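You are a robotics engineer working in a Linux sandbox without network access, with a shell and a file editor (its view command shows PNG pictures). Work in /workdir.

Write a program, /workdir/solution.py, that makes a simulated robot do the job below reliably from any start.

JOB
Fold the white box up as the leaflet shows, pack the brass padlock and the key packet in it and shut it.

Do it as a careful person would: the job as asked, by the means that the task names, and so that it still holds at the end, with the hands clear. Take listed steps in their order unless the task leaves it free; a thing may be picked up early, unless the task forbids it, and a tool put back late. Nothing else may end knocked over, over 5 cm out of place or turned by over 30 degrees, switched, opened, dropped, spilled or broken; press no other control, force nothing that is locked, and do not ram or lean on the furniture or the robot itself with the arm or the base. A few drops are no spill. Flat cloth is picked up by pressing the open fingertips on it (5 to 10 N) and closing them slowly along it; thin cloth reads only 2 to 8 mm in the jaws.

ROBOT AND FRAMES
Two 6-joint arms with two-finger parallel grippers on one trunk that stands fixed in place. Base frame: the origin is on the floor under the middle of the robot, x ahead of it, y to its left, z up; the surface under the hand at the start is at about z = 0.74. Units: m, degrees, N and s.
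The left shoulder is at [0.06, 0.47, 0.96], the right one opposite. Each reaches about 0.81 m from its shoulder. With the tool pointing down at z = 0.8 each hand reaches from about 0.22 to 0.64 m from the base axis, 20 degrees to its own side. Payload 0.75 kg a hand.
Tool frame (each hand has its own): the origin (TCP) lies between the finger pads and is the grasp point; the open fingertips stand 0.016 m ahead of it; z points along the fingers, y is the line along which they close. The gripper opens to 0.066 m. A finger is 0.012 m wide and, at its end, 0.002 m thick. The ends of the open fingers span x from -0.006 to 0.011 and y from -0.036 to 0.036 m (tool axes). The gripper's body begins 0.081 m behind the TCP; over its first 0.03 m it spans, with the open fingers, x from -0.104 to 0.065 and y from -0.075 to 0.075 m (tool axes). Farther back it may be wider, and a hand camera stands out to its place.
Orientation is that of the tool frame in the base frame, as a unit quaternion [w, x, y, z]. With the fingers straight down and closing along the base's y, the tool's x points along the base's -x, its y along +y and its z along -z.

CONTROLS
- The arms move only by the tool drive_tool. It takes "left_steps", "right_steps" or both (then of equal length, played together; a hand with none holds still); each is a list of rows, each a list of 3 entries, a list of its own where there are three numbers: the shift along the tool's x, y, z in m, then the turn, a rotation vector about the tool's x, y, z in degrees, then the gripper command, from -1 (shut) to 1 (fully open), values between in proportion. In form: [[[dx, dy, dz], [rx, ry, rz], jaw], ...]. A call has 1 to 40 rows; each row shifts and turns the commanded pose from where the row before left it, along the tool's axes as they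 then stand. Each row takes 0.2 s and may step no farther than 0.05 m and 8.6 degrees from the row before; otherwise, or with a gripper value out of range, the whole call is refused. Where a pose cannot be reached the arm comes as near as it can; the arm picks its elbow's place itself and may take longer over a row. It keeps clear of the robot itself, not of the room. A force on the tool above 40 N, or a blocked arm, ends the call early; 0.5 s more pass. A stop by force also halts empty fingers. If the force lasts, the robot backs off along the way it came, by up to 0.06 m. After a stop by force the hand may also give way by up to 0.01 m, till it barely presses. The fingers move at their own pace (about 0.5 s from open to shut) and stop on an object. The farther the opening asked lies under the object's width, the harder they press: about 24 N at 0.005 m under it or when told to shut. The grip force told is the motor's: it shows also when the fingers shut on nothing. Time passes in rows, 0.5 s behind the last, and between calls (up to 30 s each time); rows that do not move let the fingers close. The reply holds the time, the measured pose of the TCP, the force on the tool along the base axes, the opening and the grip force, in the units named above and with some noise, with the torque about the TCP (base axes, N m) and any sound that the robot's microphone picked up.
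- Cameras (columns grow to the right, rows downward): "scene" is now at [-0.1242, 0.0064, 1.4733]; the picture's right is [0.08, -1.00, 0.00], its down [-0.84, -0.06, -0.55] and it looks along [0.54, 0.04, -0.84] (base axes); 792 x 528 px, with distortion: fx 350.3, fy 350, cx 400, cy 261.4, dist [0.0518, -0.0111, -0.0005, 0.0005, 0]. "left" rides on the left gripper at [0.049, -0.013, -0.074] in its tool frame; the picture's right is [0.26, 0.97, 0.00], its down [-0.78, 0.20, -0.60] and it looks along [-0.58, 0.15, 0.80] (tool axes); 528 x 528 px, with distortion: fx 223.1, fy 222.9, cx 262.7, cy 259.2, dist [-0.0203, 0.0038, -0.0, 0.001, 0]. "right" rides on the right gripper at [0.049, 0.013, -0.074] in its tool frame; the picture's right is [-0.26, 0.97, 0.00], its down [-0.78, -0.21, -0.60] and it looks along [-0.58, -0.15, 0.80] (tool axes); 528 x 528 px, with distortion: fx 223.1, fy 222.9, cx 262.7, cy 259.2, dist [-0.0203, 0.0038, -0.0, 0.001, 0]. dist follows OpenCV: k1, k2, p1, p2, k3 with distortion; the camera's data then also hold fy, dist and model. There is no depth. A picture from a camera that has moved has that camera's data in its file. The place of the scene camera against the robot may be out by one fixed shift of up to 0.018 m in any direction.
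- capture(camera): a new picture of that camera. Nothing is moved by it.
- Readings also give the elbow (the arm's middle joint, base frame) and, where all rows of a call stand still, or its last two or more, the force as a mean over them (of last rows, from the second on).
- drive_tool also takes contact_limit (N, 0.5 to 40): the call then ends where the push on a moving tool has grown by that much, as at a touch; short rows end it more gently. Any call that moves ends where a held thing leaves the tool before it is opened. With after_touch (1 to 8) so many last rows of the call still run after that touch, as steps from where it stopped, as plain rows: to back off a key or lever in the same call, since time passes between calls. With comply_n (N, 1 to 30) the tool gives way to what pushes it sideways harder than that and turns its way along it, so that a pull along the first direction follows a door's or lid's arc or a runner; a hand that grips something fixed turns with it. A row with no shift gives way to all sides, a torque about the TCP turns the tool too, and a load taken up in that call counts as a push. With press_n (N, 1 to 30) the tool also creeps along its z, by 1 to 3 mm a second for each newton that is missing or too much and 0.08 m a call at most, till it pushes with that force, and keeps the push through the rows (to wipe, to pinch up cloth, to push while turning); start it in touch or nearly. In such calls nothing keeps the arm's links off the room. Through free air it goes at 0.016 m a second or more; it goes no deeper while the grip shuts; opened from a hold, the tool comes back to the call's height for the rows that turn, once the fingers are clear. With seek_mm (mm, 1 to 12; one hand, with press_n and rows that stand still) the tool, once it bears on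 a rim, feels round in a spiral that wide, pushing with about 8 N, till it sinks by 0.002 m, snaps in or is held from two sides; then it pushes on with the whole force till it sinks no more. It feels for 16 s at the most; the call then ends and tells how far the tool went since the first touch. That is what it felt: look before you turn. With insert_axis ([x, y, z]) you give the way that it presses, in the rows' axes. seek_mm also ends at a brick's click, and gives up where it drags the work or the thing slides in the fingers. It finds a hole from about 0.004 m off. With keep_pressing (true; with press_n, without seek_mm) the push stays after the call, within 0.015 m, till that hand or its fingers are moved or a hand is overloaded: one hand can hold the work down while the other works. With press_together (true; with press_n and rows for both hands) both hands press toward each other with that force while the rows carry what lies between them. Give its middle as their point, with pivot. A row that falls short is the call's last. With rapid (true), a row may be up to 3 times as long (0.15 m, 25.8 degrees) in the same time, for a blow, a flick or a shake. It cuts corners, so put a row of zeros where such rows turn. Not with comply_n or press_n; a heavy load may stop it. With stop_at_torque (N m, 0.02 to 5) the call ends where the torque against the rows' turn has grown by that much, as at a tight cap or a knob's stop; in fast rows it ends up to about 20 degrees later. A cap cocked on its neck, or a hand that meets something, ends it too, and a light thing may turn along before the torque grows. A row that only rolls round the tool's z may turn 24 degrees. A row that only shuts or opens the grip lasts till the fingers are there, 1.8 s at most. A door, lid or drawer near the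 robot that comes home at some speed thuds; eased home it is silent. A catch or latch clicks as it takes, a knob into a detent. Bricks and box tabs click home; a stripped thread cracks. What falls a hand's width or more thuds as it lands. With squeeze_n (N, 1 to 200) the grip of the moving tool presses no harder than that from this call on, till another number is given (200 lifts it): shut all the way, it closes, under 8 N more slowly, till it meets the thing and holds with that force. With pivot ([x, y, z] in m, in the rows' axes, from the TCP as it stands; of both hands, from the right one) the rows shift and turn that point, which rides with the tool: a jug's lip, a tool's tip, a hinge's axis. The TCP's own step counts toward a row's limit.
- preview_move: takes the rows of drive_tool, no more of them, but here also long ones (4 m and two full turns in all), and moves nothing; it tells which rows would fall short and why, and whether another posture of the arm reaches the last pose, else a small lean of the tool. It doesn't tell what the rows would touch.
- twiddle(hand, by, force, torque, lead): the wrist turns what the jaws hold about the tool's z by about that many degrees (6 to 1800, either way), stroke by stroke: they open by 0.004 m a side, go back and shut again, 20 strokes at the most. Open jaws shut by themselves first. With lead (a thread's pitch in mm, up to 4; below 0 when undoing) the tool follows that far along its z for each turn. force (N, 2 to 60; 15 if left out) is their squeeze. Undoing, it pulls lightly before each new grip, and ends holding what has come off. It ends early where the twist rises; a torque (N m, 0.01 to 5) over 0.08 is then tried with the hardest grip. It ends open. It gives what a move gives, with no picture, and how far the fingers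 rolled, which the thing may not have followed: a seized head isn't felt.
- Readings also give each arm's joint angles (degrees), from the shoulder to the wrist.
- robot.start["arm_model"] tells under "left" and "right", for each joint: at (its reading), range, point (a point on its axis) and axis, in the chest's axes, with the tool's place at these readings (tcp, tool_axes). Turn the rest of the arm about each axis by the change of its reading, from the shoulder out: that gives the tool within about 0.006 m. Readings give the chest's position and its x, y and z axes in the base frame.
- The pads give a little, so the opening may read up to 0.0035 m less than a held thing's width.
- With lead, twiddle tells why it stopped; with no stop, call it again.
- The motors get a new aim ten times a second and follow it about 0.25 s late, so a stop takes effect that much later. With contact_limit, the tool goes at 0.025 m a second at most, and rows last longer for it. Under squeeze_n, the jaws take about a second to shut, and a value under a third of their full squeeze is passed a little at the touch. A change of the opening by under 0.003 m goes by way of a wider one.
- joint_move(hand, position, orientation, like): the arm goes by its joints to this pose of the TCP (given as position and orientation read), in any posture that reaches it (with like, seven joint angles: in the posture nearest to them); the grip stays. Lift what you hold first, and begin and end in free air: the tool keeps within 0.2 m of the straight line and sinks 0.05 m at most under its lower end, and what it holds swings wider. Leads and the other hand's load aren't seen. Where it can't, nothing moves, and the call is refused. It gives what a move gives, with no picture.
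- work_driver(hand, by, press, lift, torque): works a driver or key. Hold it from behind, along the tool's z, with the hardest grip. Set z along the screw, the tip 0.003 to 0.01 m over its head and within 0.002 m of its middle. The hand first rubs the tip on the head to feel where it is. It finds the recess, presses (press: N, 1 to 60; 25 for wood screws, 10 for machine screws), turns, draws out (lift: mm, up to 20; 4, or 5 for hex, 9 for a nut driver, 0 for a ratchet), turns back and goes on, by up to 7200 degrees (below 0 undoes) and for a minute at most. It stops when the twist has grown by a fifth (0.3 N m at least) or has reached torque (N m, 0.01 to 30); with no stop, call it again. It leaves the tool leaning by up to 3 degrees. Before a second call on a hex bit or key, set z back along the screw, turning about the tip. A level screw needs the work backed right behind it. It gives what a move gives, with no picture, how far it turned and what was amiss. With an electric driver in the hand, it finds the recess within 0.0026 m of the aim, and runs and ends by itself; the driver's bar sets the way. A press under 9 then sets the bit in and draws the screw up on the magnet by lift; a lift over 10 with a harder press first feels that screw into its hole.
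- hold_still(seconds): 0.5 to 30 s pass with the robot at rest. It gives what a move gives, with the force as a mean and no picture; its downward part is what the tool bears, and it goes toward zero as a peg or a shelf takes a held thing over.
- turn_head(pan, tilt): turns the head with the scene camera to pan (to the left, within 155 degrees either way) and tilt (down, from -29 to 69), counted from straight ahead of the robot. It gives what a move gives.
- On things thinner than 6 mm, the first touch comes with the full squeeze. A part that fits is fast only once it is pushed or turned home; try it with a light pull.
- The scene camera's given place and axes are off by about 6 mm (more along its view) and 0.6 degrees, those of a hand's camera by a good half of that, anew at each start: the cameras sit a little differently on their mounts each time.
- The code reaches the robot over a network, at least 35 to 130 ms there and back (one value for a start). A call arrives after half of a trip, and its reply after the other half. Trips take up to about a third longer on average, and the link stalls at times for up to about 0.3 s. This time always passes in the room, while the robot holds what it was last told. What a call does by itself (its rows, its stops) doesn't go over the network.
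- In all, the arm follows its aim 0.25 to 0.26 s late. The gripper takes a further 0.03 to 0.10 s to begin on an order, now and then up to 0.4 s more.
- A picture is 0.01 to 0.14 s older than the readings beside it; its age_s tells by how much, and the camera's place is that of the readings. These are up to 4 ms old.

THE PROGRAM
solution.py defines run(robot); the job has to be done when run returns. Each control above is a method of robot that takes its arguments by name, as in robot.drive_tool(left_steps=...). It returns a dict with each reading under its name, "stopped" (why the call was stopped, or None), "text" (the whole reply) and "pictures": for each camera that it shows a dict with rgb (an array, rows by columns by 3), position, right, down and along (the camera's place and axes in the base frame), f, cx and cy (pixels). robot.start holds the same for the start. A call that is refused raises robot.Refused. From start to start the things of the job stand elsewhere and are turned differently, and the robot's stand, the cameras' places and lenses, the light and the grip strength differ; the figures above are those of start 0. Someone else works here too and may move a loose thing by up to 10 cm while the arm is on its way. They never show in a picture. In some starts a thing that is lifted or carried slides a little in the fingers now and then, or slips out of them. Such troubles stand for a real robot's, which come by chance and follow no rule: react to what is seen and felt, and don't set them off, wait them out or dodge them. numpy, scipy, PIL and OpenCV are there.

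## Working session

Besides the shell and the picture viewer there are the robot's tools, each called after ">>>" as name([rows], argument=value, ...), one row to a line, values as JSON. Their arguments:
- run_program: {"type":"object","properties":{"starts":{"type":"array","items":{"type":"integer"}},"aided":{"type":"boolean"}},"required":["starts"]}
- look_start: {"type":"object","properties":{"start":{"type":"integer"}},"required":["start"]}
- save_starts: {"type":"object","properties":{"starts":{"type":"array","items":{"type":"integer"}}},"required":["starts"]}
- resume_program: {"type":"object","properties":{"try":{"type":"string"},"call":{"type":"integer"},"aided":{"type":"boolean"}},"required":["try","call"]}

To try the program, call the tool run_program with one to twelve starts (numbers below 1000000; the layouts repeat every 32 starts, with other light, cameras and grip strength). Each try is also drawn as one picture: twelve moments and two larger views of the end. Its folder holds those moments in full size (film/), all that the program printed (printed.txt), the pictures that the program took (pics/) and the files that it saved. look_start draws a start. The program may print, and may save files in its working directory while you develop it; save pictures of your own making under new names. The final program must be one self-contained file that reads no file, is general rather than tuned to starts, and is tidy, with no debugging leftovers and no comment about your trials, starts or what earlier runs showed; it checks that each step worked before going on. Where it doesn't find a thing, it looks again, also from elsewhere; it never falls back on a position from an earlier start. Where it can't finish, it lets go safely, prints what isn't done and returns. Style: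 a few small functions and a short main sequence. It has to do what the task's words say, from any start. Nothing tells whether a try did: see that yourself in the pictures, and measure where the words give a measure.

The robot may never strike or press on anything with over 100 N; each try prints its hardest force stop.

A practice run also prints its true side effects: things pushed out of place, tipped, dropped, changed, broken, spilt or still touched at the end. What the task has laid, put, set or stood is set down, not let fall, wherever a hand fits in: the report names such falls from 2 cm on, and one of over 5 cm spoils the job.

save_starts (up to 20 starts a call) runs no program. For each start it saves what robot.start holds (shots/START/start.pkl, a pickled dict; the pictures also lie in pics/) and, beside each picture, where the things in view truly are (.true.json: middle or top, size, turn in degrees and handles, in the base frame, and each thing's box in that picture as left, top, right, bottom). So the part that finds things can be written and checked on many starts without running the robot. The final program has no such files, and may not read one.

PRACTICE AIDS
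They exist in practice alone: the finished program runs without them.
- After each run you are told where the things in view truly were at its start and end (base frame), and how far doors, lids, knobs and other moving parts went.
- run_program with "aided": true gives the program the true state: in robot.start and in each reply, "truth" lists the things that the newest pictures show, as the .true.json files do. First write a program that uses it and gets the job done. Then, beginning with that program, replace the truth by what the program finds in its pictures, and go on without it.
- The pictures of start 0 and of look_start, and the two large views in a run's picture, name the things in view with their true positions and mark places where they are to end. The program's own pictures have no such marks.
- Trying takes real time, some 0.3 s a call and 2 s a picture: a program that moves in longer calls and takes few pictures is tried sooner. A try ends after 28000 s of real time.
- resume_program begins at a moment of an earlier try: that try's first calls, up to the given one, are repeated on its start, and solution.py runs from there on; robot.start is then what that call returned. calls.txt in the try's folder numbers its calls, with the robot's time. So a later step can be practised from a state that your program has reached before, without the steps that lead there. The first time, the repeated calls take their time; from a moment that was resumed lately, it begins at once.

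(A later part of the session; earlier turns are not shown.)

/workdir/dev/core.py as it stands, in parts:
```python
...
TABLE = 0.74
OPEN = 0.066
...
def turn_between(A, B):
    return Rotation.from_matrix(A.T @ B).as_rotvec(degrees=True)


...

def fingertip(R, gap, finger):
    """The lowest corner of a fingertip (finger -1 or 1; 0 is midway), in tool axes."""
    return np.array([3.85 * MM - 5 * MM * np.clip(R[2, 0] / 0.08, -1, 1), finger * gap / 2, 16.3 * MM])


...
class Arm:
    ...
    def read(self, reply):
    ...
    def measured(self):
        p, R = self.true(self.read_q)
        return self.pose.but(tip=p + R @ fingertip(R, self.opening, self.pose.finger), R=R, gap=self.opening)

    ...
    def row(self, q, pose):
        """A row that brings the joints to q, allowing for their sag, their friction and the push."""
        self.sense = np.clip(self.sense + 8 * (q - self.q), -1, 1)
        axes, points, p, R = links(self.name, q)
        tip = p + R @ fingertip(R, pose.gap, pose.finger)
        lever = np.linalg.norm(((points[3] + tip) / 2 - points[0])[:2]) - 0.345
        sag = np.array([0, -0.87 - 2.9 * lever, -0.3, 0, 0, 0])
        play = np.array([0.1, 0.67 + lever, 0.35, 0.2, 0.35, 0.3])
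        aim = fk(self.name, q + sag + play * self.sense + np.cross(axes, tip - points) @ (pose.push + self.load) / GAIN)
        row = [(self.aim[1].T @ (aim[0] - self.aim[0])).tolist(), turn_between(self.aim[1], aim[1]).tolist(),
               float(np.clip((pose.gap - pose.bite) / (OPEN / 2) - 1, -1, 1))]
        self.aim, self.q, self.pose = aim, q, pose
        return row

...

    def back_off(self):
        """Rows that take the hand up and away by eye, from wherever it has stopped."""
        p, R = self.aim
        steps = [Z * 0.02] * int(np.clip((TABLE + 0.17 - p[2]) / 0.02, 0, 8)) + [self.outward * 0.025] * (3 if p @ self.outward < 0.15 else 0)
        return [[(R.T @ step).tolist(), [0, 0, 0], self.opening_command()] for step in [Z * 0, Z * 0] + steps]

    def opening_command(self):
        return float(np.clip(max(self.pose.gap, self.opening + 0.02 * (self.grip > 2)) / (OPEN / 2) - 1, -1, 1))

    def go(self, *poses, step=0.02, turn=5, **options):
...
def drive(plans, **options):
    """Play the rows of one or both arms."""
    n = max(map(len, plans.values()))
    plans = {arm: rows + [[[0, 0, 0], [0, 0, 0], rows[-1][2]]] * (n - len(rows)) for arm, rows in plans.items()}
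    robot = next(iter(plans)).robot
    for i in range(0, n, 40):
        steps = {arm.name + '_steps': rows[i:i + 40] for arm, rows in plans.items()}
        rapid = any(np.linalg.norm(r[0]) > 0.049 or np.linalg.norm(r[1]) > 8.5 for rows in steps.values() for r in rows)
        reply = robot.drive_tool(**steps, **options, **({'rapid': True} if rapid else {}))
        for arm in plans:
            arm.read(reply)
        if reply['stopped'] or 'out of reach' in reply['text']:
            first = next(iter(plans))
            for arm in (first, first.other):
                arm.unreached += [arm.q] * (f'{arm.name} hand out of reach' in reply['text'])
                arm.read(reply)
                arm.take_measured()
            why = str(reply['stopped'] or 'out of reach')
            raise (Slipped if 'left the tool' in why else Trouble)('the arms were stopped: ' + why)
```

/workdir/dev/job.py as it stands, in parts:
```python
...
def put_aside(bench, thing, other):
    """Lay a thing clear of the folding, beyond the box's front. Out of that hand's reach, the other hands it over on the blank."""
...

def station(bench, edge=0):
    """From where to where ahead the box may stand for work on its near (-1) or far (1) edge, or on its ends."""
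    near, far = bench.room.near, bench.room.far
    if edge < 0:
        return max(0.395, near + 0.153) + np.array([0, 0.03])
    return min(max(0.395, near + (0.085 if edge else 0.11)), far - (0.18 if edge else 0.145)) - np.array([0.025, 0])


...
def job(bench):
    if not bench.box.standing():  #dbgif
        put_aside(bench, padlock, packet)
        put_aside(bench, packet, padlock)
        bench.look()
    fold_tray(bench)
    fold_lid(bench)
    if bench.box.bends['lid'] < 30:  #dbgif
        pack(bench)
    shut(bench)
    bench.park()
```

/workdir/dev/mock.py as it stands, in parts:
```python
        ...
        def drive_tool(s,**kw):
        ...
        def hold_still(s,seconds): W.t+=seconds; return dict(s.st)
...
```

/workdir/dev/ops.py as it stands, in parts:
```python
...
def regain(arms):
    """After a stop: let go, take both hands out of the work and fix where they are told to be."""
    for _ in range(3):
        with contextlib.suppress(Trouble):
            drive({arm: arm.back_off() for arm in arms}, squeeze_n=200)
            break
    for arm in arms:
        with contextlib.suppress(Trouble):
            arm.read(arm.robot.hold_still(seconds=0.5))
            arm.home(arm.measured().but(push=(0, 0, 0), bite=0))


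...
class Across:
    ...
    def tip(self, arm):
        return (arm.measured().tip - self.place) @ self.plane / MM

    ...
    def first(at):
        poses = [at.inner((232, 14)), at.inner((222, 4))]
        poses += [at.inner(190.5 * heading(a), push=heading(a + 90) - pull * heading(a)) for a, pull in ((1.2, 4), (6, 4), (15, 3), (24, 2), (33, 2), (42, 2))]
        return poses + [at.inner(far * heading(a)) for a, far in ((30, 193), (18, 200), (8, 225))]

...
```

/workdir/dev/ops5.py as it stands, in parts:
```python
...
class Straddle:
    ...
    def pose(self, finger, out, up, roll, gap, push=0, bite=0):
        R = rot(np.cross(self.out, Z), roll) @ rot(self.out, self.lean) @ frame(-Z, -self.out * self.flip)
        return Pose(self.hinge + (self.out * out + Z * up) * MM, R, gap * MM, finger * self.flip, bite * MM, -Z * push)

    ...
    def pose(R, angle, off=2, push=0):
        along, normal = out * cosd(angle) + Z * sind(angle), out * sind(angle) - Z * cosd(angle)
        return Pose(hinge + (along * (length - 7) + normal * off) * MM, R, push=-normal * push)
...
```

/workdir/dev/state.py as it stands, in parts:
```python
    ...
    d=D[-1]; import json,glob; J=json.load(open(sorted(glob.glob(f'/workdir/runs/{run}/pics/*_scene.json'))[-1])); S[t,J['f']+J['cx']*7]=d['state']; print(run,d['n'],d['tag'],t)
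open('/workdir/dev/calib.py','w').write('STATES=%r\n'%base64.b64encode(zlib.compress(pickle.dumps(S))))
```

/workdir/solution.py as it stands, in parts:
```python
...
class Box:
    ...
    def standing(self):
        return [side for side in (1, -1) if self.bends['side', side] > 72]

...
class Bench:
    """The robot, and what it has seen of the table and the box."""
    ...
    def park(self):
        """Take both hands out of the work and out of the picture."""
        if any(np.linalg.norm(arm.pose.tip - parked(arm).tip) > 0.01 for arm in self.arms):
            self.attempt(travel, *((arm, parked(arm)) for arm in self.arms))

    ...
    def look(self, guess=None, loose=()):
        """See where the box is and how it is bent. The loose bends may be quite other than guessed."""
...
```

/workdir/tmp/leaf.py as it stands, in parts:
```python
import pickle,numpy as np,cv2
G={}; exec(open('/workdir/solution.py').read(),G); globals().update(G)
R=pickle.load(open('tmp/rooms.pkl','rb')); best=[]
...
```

View /workdir/tmp/a.png

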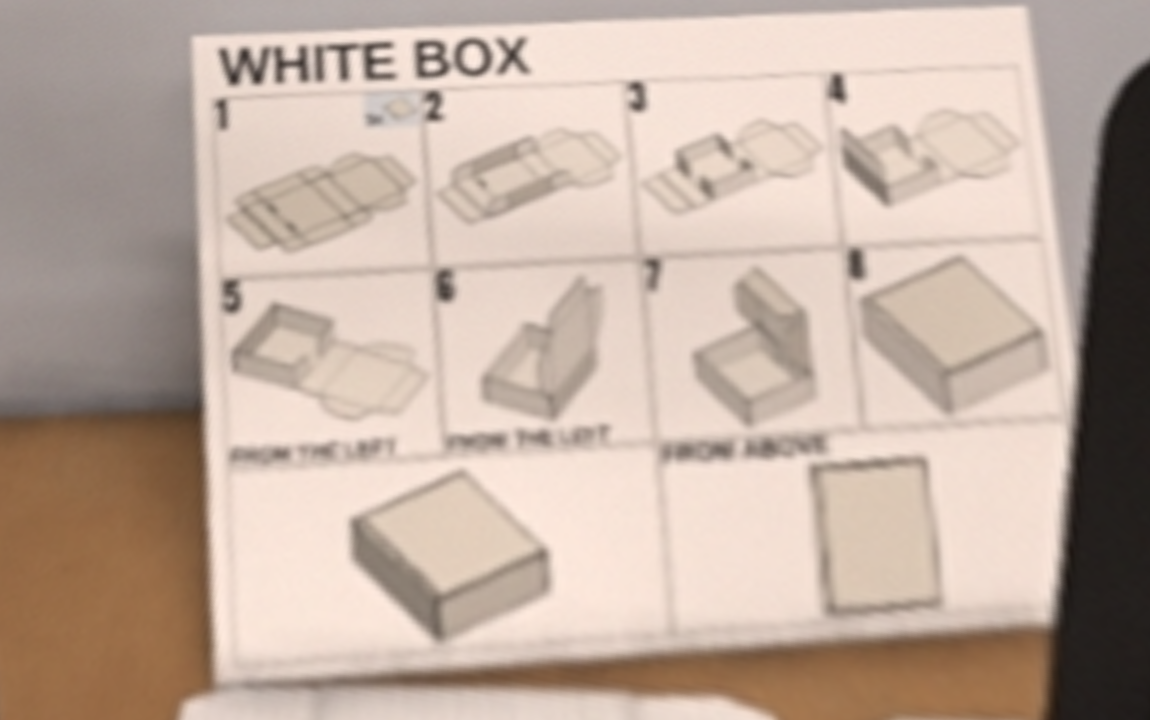

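```bash
cd /workdir && mkdir -p keep && cp -r dev keep/dev084 && cat > dev/final.py <<'EOF'


def run(robot):
    bench = Bench(robot)
    steps = [('find the blank', Bench.get_ready), ('lay the padlock and the packet aside', make_room), ('fold the tray', fold_tray),
             ('fold the lid', fold_lid), ('pack the padlock and the packet', pack), ('shut the lid', shut)]
    try:
        while steps:
            steps[0][1](bench)
            steps.pop(0)
    except (Trouble, robot.Refused) as why:
        regain(bench.arms)
        print(f'Stopped because {why}. Not done: {", ".join(name for name, _ in steps)}.')
    bench.park()
EOF
cat > dev/head.py <<'EOF'
"""Fold the white box, pack the padlock and the key packet in it, and shut it.

The flat blank serves to find out how far the arms' readings and the cameras are out. A model of its panels is then fitted
to the pictures after every fold, and a fold that has sprung back is made again.
"""
EOF
cat > dev/build.py <<'EOF'
import re,sys
src=''.join(open(f'/workdir/dev/{n}.py').read() for n in 'head core box eyes ops bench job final'.split())
src=re.sub(r'\n\ndef job\(bench\):.*?(?=\n\ndef run)','',src,flags=re.S)
out,depth=[],None
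for l in src.split('\n'):
    ind=len(l)-len(l.lstrip())
    if depth is not None and (not l.strip() or ind<=depth): depth=None
    if l.endswith('#dbg'): continue
    if l.endswith('#dbgif'): depth=ind; continue
    out.append(l[4:] if depth is not None else l)
open(sys.argv[1] if len(sys.argv)>1 else '/workdir/solution.py','w').write('\n'.join(out))
EOF
cat > tmp/ed12c.py <<'EOF'
import sys; sys.path.insert(0,'/workdir/dev'); from sub import sub
sub('job.py', """def station(bench, edge=0):""", """def make_room(bench):
    put_aside(bench, padlock, packet)
    put_aside(bench, packet, padlock)
    bench.look()


def station(bench, edge=0):""")
sub('job.py', """    if not bench.box.standing():  #dbgif
        put_aside(bench, padlock, packet)
        put_aside(bench, packet, padlock)
        bench.look()
""", """    if not bench.box.standing():
        make_room(bench)
""")
sub('core.py', """    robot = next(iter(plans)).robot
    for i in range(0, n, 40):""", """    first = next(iter(plans))
    for i in range(0, n, 40):""")
sub('core.py', """        reply = robot.drive_tool(**steps, **options, **({'rapid': True} if rapid else {}))
""", """        try:
            reply = first.robot.drive_tool(**steps, **options, **({'rapid': True} if rapid else {}))
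        except first.robot.Refused as why:
            reply = {**first.robot.hold_still(seconds=0.5), 'stopped': why}
""")
sub('core.py', """            first = next(iter(plans))
            for arm in (first, first.other):""", """            for arm in (first, first.other):""")
sub('core.py', """    def back_off(self):
        \"\"\"Rows that take the hand up and away by eye, from wherever it has stopped.\"\"\"
        p, R = self.aim
        steps = [Z * 0.02] * int(np.clip((TABLE + 0.17 - p[2]) / 0.02, 0, 8)) + [self.outward * 0.025] * (3 if p @ self.outward < 0.15 else 0)
        return [[(R.T @ step).tolist(), [0, 0, 0], self.opening_command()] for step in [Z * 0, Z * 0] + steps]

    def opening_command(self):
        return float(np.clip(max(self.pose.gap, self.opening + 0.02 * (self.grip > 2)) / (OPEN / 2) - 1, -1, 1))
""", """    def plain(self, steps, gap):
        \"\"\"Rows of plain shifts, which need no knowledge of where the commanded pose is.\"\"\"
        return [[(self.aim[1].T @ step).tolist(), [0, 0, 0], jaw_command(gap)] for step in steps]

    def back_off(self):
        \"\"\"Rows that let go and take the hand up and away, from wherever it has stopped.\"\"\"
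        p = self.read_pose[0]
        steps = [Z * 0.02] * int(np.clip((TABLE + 0.17 - p[2]) / 0.02, 0, 8)) + [self.outward * 0.025] * (3 if p @ self.outward < 0.15 else 0)
        return self.plain([Z * 0, Z * 0] + steps, max(self.pose.gap, self.opening + 0.02 * (self.grip > 2)))
""")
sub('core.py', """turn_between(self.aim[1], aim[1]).tolist(),
               float(np.clip((pose.gap - pose.bite) / (OPEN / 2) - 1, -1, 1))]""", """turn_between(self.aim[1], aim[1]).tolist(), jaw_command(pose.gap - pose.bite)]""")
sub('core.py', """def fingertip(R, gap, finger):""", """def jaw_command(gap):
    return float(np.clip(gap / (OPEN / 2) - 1, -1, 1))


def fingertip(R, gap, finger):""")
sub('ops.py', """    \"\"\"After a stop: let go, take both hands out of the work and fix where they are told to be.\"\"\"
""", """    \"\"\"After a stop: set down what is held, take both hands out of the work and fix where they are told to be.\"\"\"
    for arm in arms:
        if arm.grip > 10 and arm.opening > 0.025:
            with contextlib.suppress(Trouble):
                drive({arm: arm.plain([Z * (TABLE + 0.005 - arm.measured().tip[2]) / 10] * 10, 0)}, contact_limit=15)
""")
EOF
python3 tmp/ed12c.py && python3 dev/build.py && python3 -m pyflakes solution.py 2>&1 | head; python3 -c "
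import ast,builtins
src=open('/workdir/solution.py').read(); G={}; exec(src,G); t=ast.parse(src)
loc={n.id for n in ast.walk(t) if isinstance(n,ast.Name) and isinstance(n.ctx,ast.Store)}|{a.arg for a in ast.walk(t) if isinstance(a,ast.arg)}|{n.name for n in ast.walk(t) if isinstance(n,(ast.FunctionDef,ast.ExceptHandler))}
used={n.id for n in ast.walk(t) if isinstance(n,ast.Name) and isinstance(n.ctx,ast.Load)}|{n.attr for n in ast.walk(t) if isinstance(n,ast.Attribute)}
print('undefined',{n.id for n in ast.walk(t) if isinstance(n,ast.Name) and isinstance(n.ctx,ast.Load)}-loc-set(G)-set(dir(builtins)))
print('unused',({n.name for n in ast.walk(t) if isinstance(n,ast.FunctionDef)}|set(G))-used)
"; wc solution.py; grep -c dbg solution.py; tail -50 solution.py
```

```text
python3.13: No module named pyflakes
undefined set()
unused {'run', '__call__', '__doc__', '__builtins__', '__init__'}
 1430  9781 73109 solution.py
0
    raise Trouble('the front wall\'s tabs would not click home')


def fold_lid(bench):
    """The wings and the flap creased against the table, and the back wall raised with the lid."""
    across = min(0.12, bench.aside - 0.135) * bench.front_arm.outward[1]
    for side in sorted((1, -1), key=lambda side: -edge_of(bench.box, side)):
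        fold(bench, {('wing', side): 94}, 90, (*station(bench, edge_of(bench.box, side)), across), crease_wing, bench.lid_arm, side)
    fold(bench, {'flap': 60}, 54, (*station(bench), across), crease_flap, bench.lid_arm)
    fold(bench, {'back': 37, 'lid': 3}, 28, (*station(bench), 0.03 * bench.front_arm.outward[1]), raise_lid, bench.lid_arm)


def pack(bench):
    """Lay in whichever thing is not yet seen in the box."""
    for _ in range(8):
        missing = [(thing, x) for thing, x in ((padlock, -32), (packet, 32)) if not bench.holds(thing)]
        if not missing:
            return
        thing, x = missing[0]
        bench.attempt(fetch, bench, bench.front_arm, thing, *bench.find(thing), bench.box(x, 0, 3), bench.box.yaw + np.array([0, 180]), 0.072)
        bench.look()
    raise Trouble(f'the {thing.__name__} could not be packed')


def shut(bench):
    """Shut the lid, and see that it stays down when both hands have let go."""
    for tries in range(5):
        if bench.box.bends['back'] + bench.box.bends['lid'] > 160:
            bench.attempt(press_lid, bench.front_arm, bench.box, 3 * tries)
        else:
            bench.bring(*station(bench), 0.03 * bench.front_arm.outward[1])
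            bench.attempt(shut_lid, bench.lid_arm, bench.box)
        bench.look(bench.box.bent({'back': 88, 'lid': 92, 'flap': 86}), ['back', 'lid'])
        if bench.box.bends['back'] > 82 and bench.box.bends['back'] + bench.box.bends['lid'] > 176:
            return
    raise Trouble('the lid would not stay shut')


def run(robot):
    bench = Bench(robot)
    steps = [('find the blank', Bench.get_ready), ('lay the padlock and the packet aside', make_room), ('fold the tray', fold_tray),
             ('fold the lid', fold_lid), ('pack the padlock and the packet', pack), ('shut the lid', shut)]
    try:
        while steps:
            steps[0][1](bench)
            steps.pop(0)
    except (Trouble, robot.Refused) as why:
        regain(bench.arms)
        print(f'Stopped because {why}. Not done: {", ".join(name for name, _ in steps)}.')
    bench.park()
```

```bash
cd /workdir && cp solution.py keep/fallback1.py
```

```text
(no output)
```

>>> run_program(starts=[128,129,132,135])

```text
start 128: the program ran to its end; ended at 665 s after 359 calls; force stops 0; side effects: none; picture: runs/085_start128/film.png
truly, at the start (base frame, m): white box middle [0.467, -0.076, 0.741], turned -168.0 degrees; brass padlock middle [0.394, 0.212, 0.748], turned 123.0 degrees; white box inside top [0.467, -0.077, 0.743], turned -168.0 degrees; key packet middle [0.564, 0.228, 0.748], turned -92.0 degrees; white box inner wall middle [0.434, 0.079, 0.741], turned to -0.0 degrees (shut 90.0, open 0.0); white box right side middle [0.356, -0.099, 0.741], turned to -0.0 degrees (shut 90.0, open 0.0); white box wall top middle [0.44, 0.05, 0.741], turned to -0.0 degrees (shut 90.0, open 0.0); white box right front ear middle [0.336, -0.004, 0.741], turned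 to -0.0 degrees (shut 90.0, open 0.0); white box front wall middle [0.447, 0.021, 0.741], turned to -0.0 degrees (shut 90.0, open 0.0); white box right back ear middle [0.377, -0.194, 0.741], turned to 0.0 degrees (shut 90.0, open 0.0); white box left front ear middle [0.557, 0.043, 0.741], turned to -0.0 degrees (shut 90.0, open 0.0); white box back wall middle [0.487, -0.172, 0.741], turned to -0.0 degrees (shut 90.0, open 0.0); white box right lid wing middle [0.407, -0.287, 0.741], turned to 0.0 degrees (shut 90.0, open 0.0); white box lid middle [0.507, -0.263, 0.741], turned to 0.0 degrees (shut 90.0, open 0.0); white box left side middle [0.578, -0.052, 0.741], turned to -0.0 degrees (shut 90.0, open 0.0)
truly, at the end (base frame, m): lever key middle [0.366, 0.627, 0.781], turned -90.0 degrees; lock cover middle [0.463, 0.763, 0.747], turned -93.0 degrees; white box wall top middle [0.391, 0.105, 0.794], turned to 91.0 degrees (shut 90.0, open 0.0); deadbolt middle [0.364, 0.793, 0.749], turned -86.0 degrees; white box front wall middle [0.391, 0.108, 0.768], turned to 89.5 degrees (shut 90.0, open 0.0); white box inner wall middle [0.391, 0.101, 0.768], turned to 88.2 degrees (shut 90.0, open 0.0)
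truly, parts that move: white box inner wall turns from 90 (shut) to 0 (open) degrees: -0 at the start, -0.1 to 109.4 on the way, 88.2 at the end; white box right side turns from 90 (shut) to 0 (open) degrees: -0 at the start, -0 to 153.2 on the way, 89.9 at the end; white box wall top turns from 90 (shut) to 0 (open) degrees: -0 at the start, -0.1 to 91.1 on the way, 91 at the end; white box right front ear turns from 90 (shut) to 0 (open) degrees: -0 at the start, -53.1 to 158.6 on the way, 89.6 at the end; white box front wall turns from 90 (shut) to 0 (open) degrees: -0 at the start, -0.1 to 90.5 on the way, 89.5 at the end; white box right back ear turns from 90 (shut) to 0 (open) degrees: 0 at the start, -51.6 to 161 on the way, 89.5 at the end; white box left front ear turns from 90 (shut) to 0 (open) degrees: -0 at the start, -46.3 to 162.4 on the way, 89.6 at the end; white box back wall turns from 90 (shut) to 0 (open) degrees: -0 at the start, -0.1 to 90.5 on the way, 87.8 at the end

start 129: the program ran to its end; ended at 658 s after 327 calls; force stops 0; side effects: none; picture: runs/085_start129/film.png
truly, at the start (base frame, m): white box middle [0.422, -0.065, 0.741], turned 173.0 degrees; brass padlock middle [0.492, 0.198, 0.748], turned 16.0 degrees; white box inside top [0.422, -0.066, 0.743], turned 173.0 degrees; key packet middle [0.41, 0.216, 0.748], turned 3.0 degrees; white box right side middle [0.31, -0.051, 0.741], turned to -0.0 degrees (shut 90.0, open 0.0); white box right front ear middle [0.322, 0.046, 0.741], turned to -0.0 degrees (shut 90.0, open 0.0); white box right back ear middle [0.298, -0.148, 0.741], turned to 0.0 degrees (shut 90.0, open 0.0); white box inner wall middle [0.441, 0.092, 0.741], turned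 to -0.0 degrees (shut 90.0, open 0.0); white box wall top middle [0.438, 0.063, 0.741], turned to -0.0 degrees (shut 90.0, open 0.0); white box front wall middle [0.434, 0.033, 0.741], turned to -0.0 degrees (shut 90.0, open 0.0); white box back wall middle [0.41, -0.162, 0.741], turned to -0.0 degrees (shut 90.0, open 0.0); white box right lid wing middle [0.298, -0.245, 0.741], turned to 0.0 degrees (shut 90.0, open 0.0); white box lid middle [0.399, -0.254, 0.741], turned to 0.0 degrees (shut 90.0, open 0.0); white box left side middle [0.535, -0.078, 0.741], turned to -0.0 degrees (shut 90.0, open 0.0); white box left front ear middle [0.546, 0.019, 0.741], turned to -0.0 degrees (shut 90.0, open 0.0); white box left back ear middle [0.523, -0.175, 0.741], turned to 0.0 degrees (shut 90.0, open 0.0)
truly, at the end (base frame, m): white box middle [0.377, -0.034, 0.741], turned 180.0 degrees; brass padlock middle [0.49, 0.277, 0.748], turned 91.0 degrees; white box inside top [0.377, -0.035, 0.743], turned 180.0 degrees; key packet middle [0.324, 0.277, 0.748], turned -1.0 degrees; lever key middle [0.366, 0.577, 0.781], turned -90.0 degrees; white box lid flap middle [0.377, -0.313, 0.742], turned to 0.0 degrees (shut 90.0, open 0.0); white box right lid wing middle [0.275, -0.228, 0.742], turned to 0.1 degrees (shut 90.0, open 0.0); white box lid middle [0.377, -0.225, 0.742], turned to -0.1 degrees (shut 90.0, open 0.0); lock cover middle [0.463, 0.713, 0.747], turned -93.0 degrees; deadbolt middle [0.364, 0.743, 0.749], turned -86.0 degrees; white box left lid wing middle [0.479, -0.228, 0.742], turned to 0.1 degrees (shut 90.0, open 0.0); keyhole curtain middle [0.426, 0.822, 0.749], turned -65.0 degrees; white box back wall middle [0.377, -0.132, 0.742], turned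 to 0.1 degrees (shut 90.0, open 0.0); white box right back ear middle [0.32, -0.101, 0.768], turned to 92.2 degrees (shut 90.0, open 0.0); yellow screwdriver middle [0.563, 0.748, 0.755], turned -88.0 degrees
truly, parts that move: white box right side turns from 90 (shut) to 0 (open) degrees: -0 at the start, -0 to 155.3 on the way, 91 at the end; white box right front ear turns from 90 (shut) to 0 (open) degrees: -0 at the start, -60 to 159.1 on the way, 89.4 at the end; white box right back ear turns from 90 (shut) to 0 (open) degrees: 0 at the start, -60 to 161.5 on the way, 92.2 at the end; white box inner wall turns from 90 (shut) to 0 (open) degrees: -0 at the start, -0.2 to 121.9 on the way, 70.9 at the end; white box wall top turns from 90 (shut) to 0 (open) degrees: -0 at the start, -0.3 to 60.8 on the way, 34.4 at the end; white box front wall turns from 90 (shut) to 0 (open) degrees: -0 at the start, -0 to 90.5 on the way, 46.7 at the end; white box back wall turns from 90 (shut) to 0 (open) degrees: -0 at the start, -0.1 to 0.3 on the way, 0.1 at the end; white box right lid wing turns from 90 (shut) to 0 (open) degrees: 0 at the start, 0 to 0.1 on the way, 0.1 at the end
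Stopped because the front wall's tabs would not click home. Not done: fold the tray, fold the lid, pack the padlock and the packet, shut the lid.

start 132: the program ran to its end; ended at 679 s after 359 calls; force stops 0; side effects: none; picture: runs/085_start132/film.png
truly, at the start (base frame, m): white box middle [0.337, -0.123, 0.741], turned -155.0 degrees; brass padlock middle [0.278, 0.11, 0.748], turned -80.0 degrees; white box inside top [0.338, -0.125, 0.743], turned -155.0 degrees; key packet middle [0.445, 0.174, 0.748], turned 123.0 degrees; white box back wall middle [0.378, -0.212, 0.741], turned to -0.0 degrees (shut 90.0, open 0.0); white box left front ear middle [0.399, 0.013, 0.741], turned to -0.0 degrees (shut 90.0, open 0.0); white box right back ear middle [0.275, -0.259, 0.741], turned to 0.0 degrees (shut 90.0, open 0.0); white box lid middle [0.417, -0.297, 0.741], turned to 0.0 degrees (shut 90.0, open 0.0); white box inner wall middle [0.271, 0.02, 0.741], turned to -0.0 degrees (shut 90.0, open 0.0); white box left back ear middle [0.481, -0.165, 0.741], turned to 0.0 degrees (shut 90.0, open 0.0); white box wall top middle [0.284, -0.007, 0.741], turned to -0.0 degrees (shut 90.0, open 0.0); white box right side middle [0.234, -0.171, 0.741], turned to -0.0 degrees (shut 90.0, open 0.0); white box right lid wing middle [0.326, -0.342, 0.741], turned to 0.0 degrees (shut 90.0, open 0.0); white box left side middle [0.44, -0.076, 0.741], turned to -0.0 degrees (shut 90.0, open 0.0); white box front wall middle [0.296, -0.034, 0.741], turned to -0.0 degrees (shut 90.0, open 0.0); white box left lid wing middle [0.511, -0.257, 0.741], turned to 0.0 degrees (shut 90.0, open 0.0)
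truly, at the end (base frame, m): lever key middle [0.316, 0.527, 0.781], turned -90.0 degrees; lock cover middle [0.413, 0.663, 0.747], turned -93.0 degrees; deadbolt middle [0.314, 0.693, 0.749], turned -86.0 degrees; keyhole curtain middle [0.376, 0.772, 0.749], turned -65.0 degrees; yellow screwdriver middle [0.513, 0.698, 0.755], turned -88.0 degrees; white box wall top middle [0.381, 0.11, 0.794], turned to 93.2 degrees (shut 90.0, open 0.0); white box front wall middle [0.381, 0.114, 0.768], turned to 89.5 degrees (shut 90.0, open 0.0); white box inner wall middle [0.381, 0.107, 0.768], turned to 86.0 degrees (shut 90.0, open 0.0); white box lid flap middle [0.381, 0.102, 0.769], turned to 85.9 degrees (shut 90.0, open 0.0); stock carton middle [0.7, 0.46, 0.785], turned -95.0 degrees
truly, parts that move: white box back wall turns from 90 (shut) to 0 (open) degrees: -0 at the start, -0.5 to 90.6 on the way, 87.7 at the end; white box left front ear turns from 90 (shut) to 0 (open) degrees: -0 at the start, -52.4 to 159.6 on the way, 89.6 at the end; white box right back ear turns from 90 (shut) to 0 (open) degrees: 0 at the start, -62.5 to 160.3 on the way, 89.5 at the end; white box lid turns from 90 (shut) to 0 (open) degrees: 0 at the start, -0.2 to 93.9 on the way, 93.9 at the end; white box inner wall turns from 90 (shut) to 0 (open) degrees: -0 at the start, -0.1 to 109.7 on the way, 86 at the end; white box left back ear turns from 90 (shut) to 0 (open) degrees: 0 at the start, -57.8 to 161.1 on the way, 89.5 at the end; white box wall top turns from 90 (shut) to 0 (open) degrees: -0 at the start, -0.1 to 93.3 on the way, 93.2 at the end; white box right side turns from 90 (shut) to 0 (open) degrees: -0 at the start, -0 to 156.9 on the way, 89.9 at the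 end

start 135: the program ran to its end; ended at 683 s after 373 calls; force stops 0; side effects: none; picture: runs/085_start135/film.png
truly, at the start (base frame, m): white box middle [0.469, -0.047, 0.741], turned 177.0 degrees; brass padlock middle [0.374, 0.214, 0.748], turned 19.0 degrees; white box inside top [0.469, -0.049, 0.743], turned 177.0 degrees; key packet middle [0.435, 0.319, 0.748], turned -106.0 degrees; white box right side middle [0.356, -0.041, 0.741], turned to -0.0 degrees (shut 90.0, open 0.0); white box right back ear middle [0.351, -0.138, 0.741], turned to 0.0 degrees (shut 90.0, open 0.0); white box right front ear middle [0.362, 0.057, 0.741], turned to -0.0 degrees (shut 90.0, open 0.0); white box back wall middle [0.464, -0.146, 0.741], turned to -0.0 degrees (shut 90.0, open 0.0); white box right lid wing middle [0.356, -0.236, 0.741], turned to 0.0 degrees (shut 90.0, open 0.0); white box front wall middle [0.475, 0.051, 0.741], turned to -0.0 degrees (shut 90.0, open 0.0); white box lid middle [0.458, -0.238, 0.741], turned to -0.0 degrees (shut 90.0, open 0.0); white box wall top middle [0.477, 0.08, 0.741], turned to -0.0 degrees (shut 90.0, open 0.0); white box inner wall middle [0.479, 0.11, 0.741], turned to -0.0 degrees (shut 90.0, open 0.0); white box left side middle [0.582, -0.054, 0.741], turned to -0.0 degrees (shut 90.0, open 0.0); white box left back ear middle [0.577, -0.151, 0.741], turned to 0.0 degrees (shut 90.0, open 0.0); white box left front ear middle [0.588, 0.043, 0.741], turned to -0.0 degrees (shut 90.0, open 0.0)
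truly, at the end (base frame, m): lever key middle [0.366, 0.627, 0.781], turned -90.0 degrees; lock cover middle [0.463, 0.763, 0.747], turned -93.0 degrees; deadbolt middle [0.364, 0.793, 0.749], turned -86.0 degrees; white box wall top middle [0.38, 0.113, 0.795], turned to 89.8 degrees (shut 90.0, open 0.0); white box front wall middle [0.38, 0.116, 0.768], turned to 89.5 degrees (shut 90.0, open 0.0); white box inner wall middle [0.38, 0.109, 0.768], turned to 89.5 degrees (shut 90.0, open 0.0); white box lid flap middle [0.38, 0.105, 0.77], turned to 86.6 degrees (shut 90.0, open 0.0)
truly, parts that move: white box right side turns from 90 (shut) to 0 (open) degrees: -0 at the start, -0 to 156.4 on the way, 90.2 at the end; white box right back ear turns from 90 (shut) to 0 (open) degrees: 0 at the start, -61.2 to 160.3 on the way, 89.5 at the end; white box right front ear turns from 90 (shut) to 0 (open) degrees: -0 at the start, -63.9 to 159.1 on the way, 89.6 at the end; white box back wall turns from 90 (shut) to 0 (open) degrees: -0 at the start, -0.8 to 90.5 on the way, 87.7 at the end; white box right lid wing turns from 90 (shut) to 0 (open) degrees: 0 at the start, 0 to 158.9 on the way, 92.5 at the end; white box front wall turns from 90 (shut) to 0 (open) degrees: -0 at the start, -0.1 to 90.5 on the way, 89.5 at the end; white box lid turns from 90 (shut) to 0 (open) degrees: -0 at the start, -0.3 to 93.2 on the way, 93.2 at the end; white box wall top turns from 90 (shut) to 0 (open) degrees: -0 at the start, -0.2 to 89.8 on the way, 89.8 at the end
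```

```bash
cd /workdir; awk '{printf "%s:%s:%s ", $1,$2,substr($4,1,3)}' runs/085_start129/calls.txt | tr ' ' '\n' | sed -n 175,327p | tr '\n' ' '; ls runs/085_start129/pics | grep png | tail -42 | tr '\n' ' '; cat dev/mont.py
```

```text
175:308.4:cap 176:313.7:dri 177:315.0:dri 178:316.6:dri 179:320.7:dri 180:322.2:dri 181:325.8:hol 182:328.2:dri 183:329.6:dri 184:334.3:dri 185:334.4:cap 186:334.6:cap 187:334.8:cap 188:339.6:dri 189:340.9:dri 190:342.5:dri 191:345.9:dri 192:347.4:dri 193:351.0:hol 194:353.2:dri 195:354.6:dri 196:358.5:dri 197:358.6:cap 198:358.8:cap 199:358.9:cap 200:364.2:dri 201:365.4:dri 202:366.9:dri 203:370.3:dri 204:371.8:dri 205:375.4:hol 206:377.8:dri 207:379.0:dri 208:383.6:dri 209:383.7:cap 210:383.9:cap 211:384.1:cap 212:387.5:dri 213:389.0:dri 214:390.6:dri 215:392.6:dri 216:397.2:dri 217:401.7:dri 218:402.7:dri 219:405.1:dri 220:409.6:dri 221:414.3:dri 222:415.5:dri 223:416.6:hol 224:418.8:dri 225:421.2:dri 226:422.6:dri 227:428.4:dri 228:433.3:dri 229:437.3:dri 230:442.8:dri 231:448.0:dri 232:452.4:dri 233:452.5:cap 234:452.7:cap 235:452.9:cap 236:455.1:dri 237:455.2:cap 238:455.4:cap 239:455.6:cap 240:460.6:dri 241:462.1:dri 242:463.7:dri 243:466.9:dri 244:472.0:dri 245:476.0:dri 246:481.4:dri 247:486.5:dri 248:490.9:dri 249:491.0:cap 250:491.2:cap 251:491.3:cap 252:493.5:dri 253:494.4:joi 254:495.2:dri 255:495.3:cap 256:495.5:cap 257:495.6:cap 258:500.2:dri 259:501.7:dri 260:503.4:dri 261:506.6:dri 262:511.6:dri 263:515.6:dri 264:521.1:dri 265:526.1:dri 266:530.8:dri 267:530.9:cap 268:531.1:cap 269:531.2:cap 270:533.5:dri 271:533.6:cap 272:533.8:cap 273:533.9:cap 274:538.5:dri 275:540.0:dri 276:541.6:dri 277:544.8:dri 278:549.9:dri 279:553.9:dri 280:559.4:dri 281:564.4:dri 282:568.9:dri 283:569.0:cap 284:569.1:cap 285:569.3:cap 286:571.5:dri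 287:571.6:cap 288:571.7:cap 289:571.9:cap 290:576.5:dri 291:577.9:dri 292:579.6:dri 293:582.8:dri 294:587.9:dri 295:591.9:dri 296:597.4:dri 297:602.4:dri 298:606.8:dri 299:606.9:cap 300:607.1:cap 301:607.2:cap 302:609.6:dri 303:609.8:cap 304:609.9:cap 305:610.1:cap 306:614.6:dri 307:616.0:dri 308:617.6:dri 309:620.9:dri 310:625.9:dri 311:630.0:dri 312:635.4:dri 313:640.4:dri 314:644.9:dri 315:645.0:cap 316:645.1:cap 317:645.3:cap 318:647.5:dri 319:647.6:cap 320:647.8:cap 321:647.9:cap 322:651.4:dri 323:652.6:hol 324:653.4:joi 325:654.5:hol 326:655.4:joi 327:657.9:dri 228_scene.png 229_left.png 230_right.png 241_scene.png 242_left.png 243_right.png 268_scene.png 269_left.png 270_right.png 272_scene.png 273_left.png 274_right.png 285_scene.png 286_left.png 287_right.png 291_scene.png 292_left.png 293_right.png 304_scene.png 305_left.png 306_right.png 308_scene.png 309_left.png 310_right.png 321_scene.png 322_left.png 323_right.png 325_scene.png 326_left.png 327_right.png 338_scene.png 339_left.png 340_right.png 342_scene.png 343_left.png 344_right.png 355_scene.png 356_left.png 357_right.png 359_scene.png 360_left.png 361_right.png import sys, cv2, numpy as np, glob
# usage: mont.py run cols scale n1 n2 ...   (hand pictures are turned upright)
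run='runs/'+sys.argv[1] if '_' in sys.argv[1] else glob.glob(f'runs/{int(sys.argv[1]):03d}_*')[0]; cols=int(sys.argv[2]); sc=float(sys.argv[3])
fs=sorted(glob.glob(run+'/pics/*.png'),key=lambda f:(int(f.split('/')[-1].split('_')[0]),f))
sel=sys.argv[4:]
if sel and sel[0]=='last': fs=fs[-int(sel[1]):]
elif sel and sel[0]=='from': fs=[f for f in fs if int(f.split('/')[-1].split('_')[0])>=int(sel[1])][:int(sel[2]) if len(sel)>2 else 99]
elif sel: fs=[f for f in fs if int(f.split('/')[-1].split('_')[0]) in map(int,sel)]
ims=[]
for f in fs:
    im=cv2.imread(f)
    if 'scene' in f: im=cv2.resize(im[110:374,264:528],(528,528),interpolation=cv2.INTER_CUBIC)
    else: im=cv2.rotate(im,cv2.ROTATE_180)
    im=cv2.resize(im,None,fx=sc,fy=sc,interpolation=cv2.INTER_AREA if sc<1 else cv2.INTER_CUBIC)
    cv2.putText(im,f.split('/')[-1][:-4],(3,15),0,0.5,(0,255,255),1); ims.append(im)
while len(ims)%cols: ims.append(ims[0]*0)
cv2.imwrite('tmp/a.png',np.vstack([np.hstack(ims[i:i+cols]) for i in range(0,len(ims),cols)]))
```

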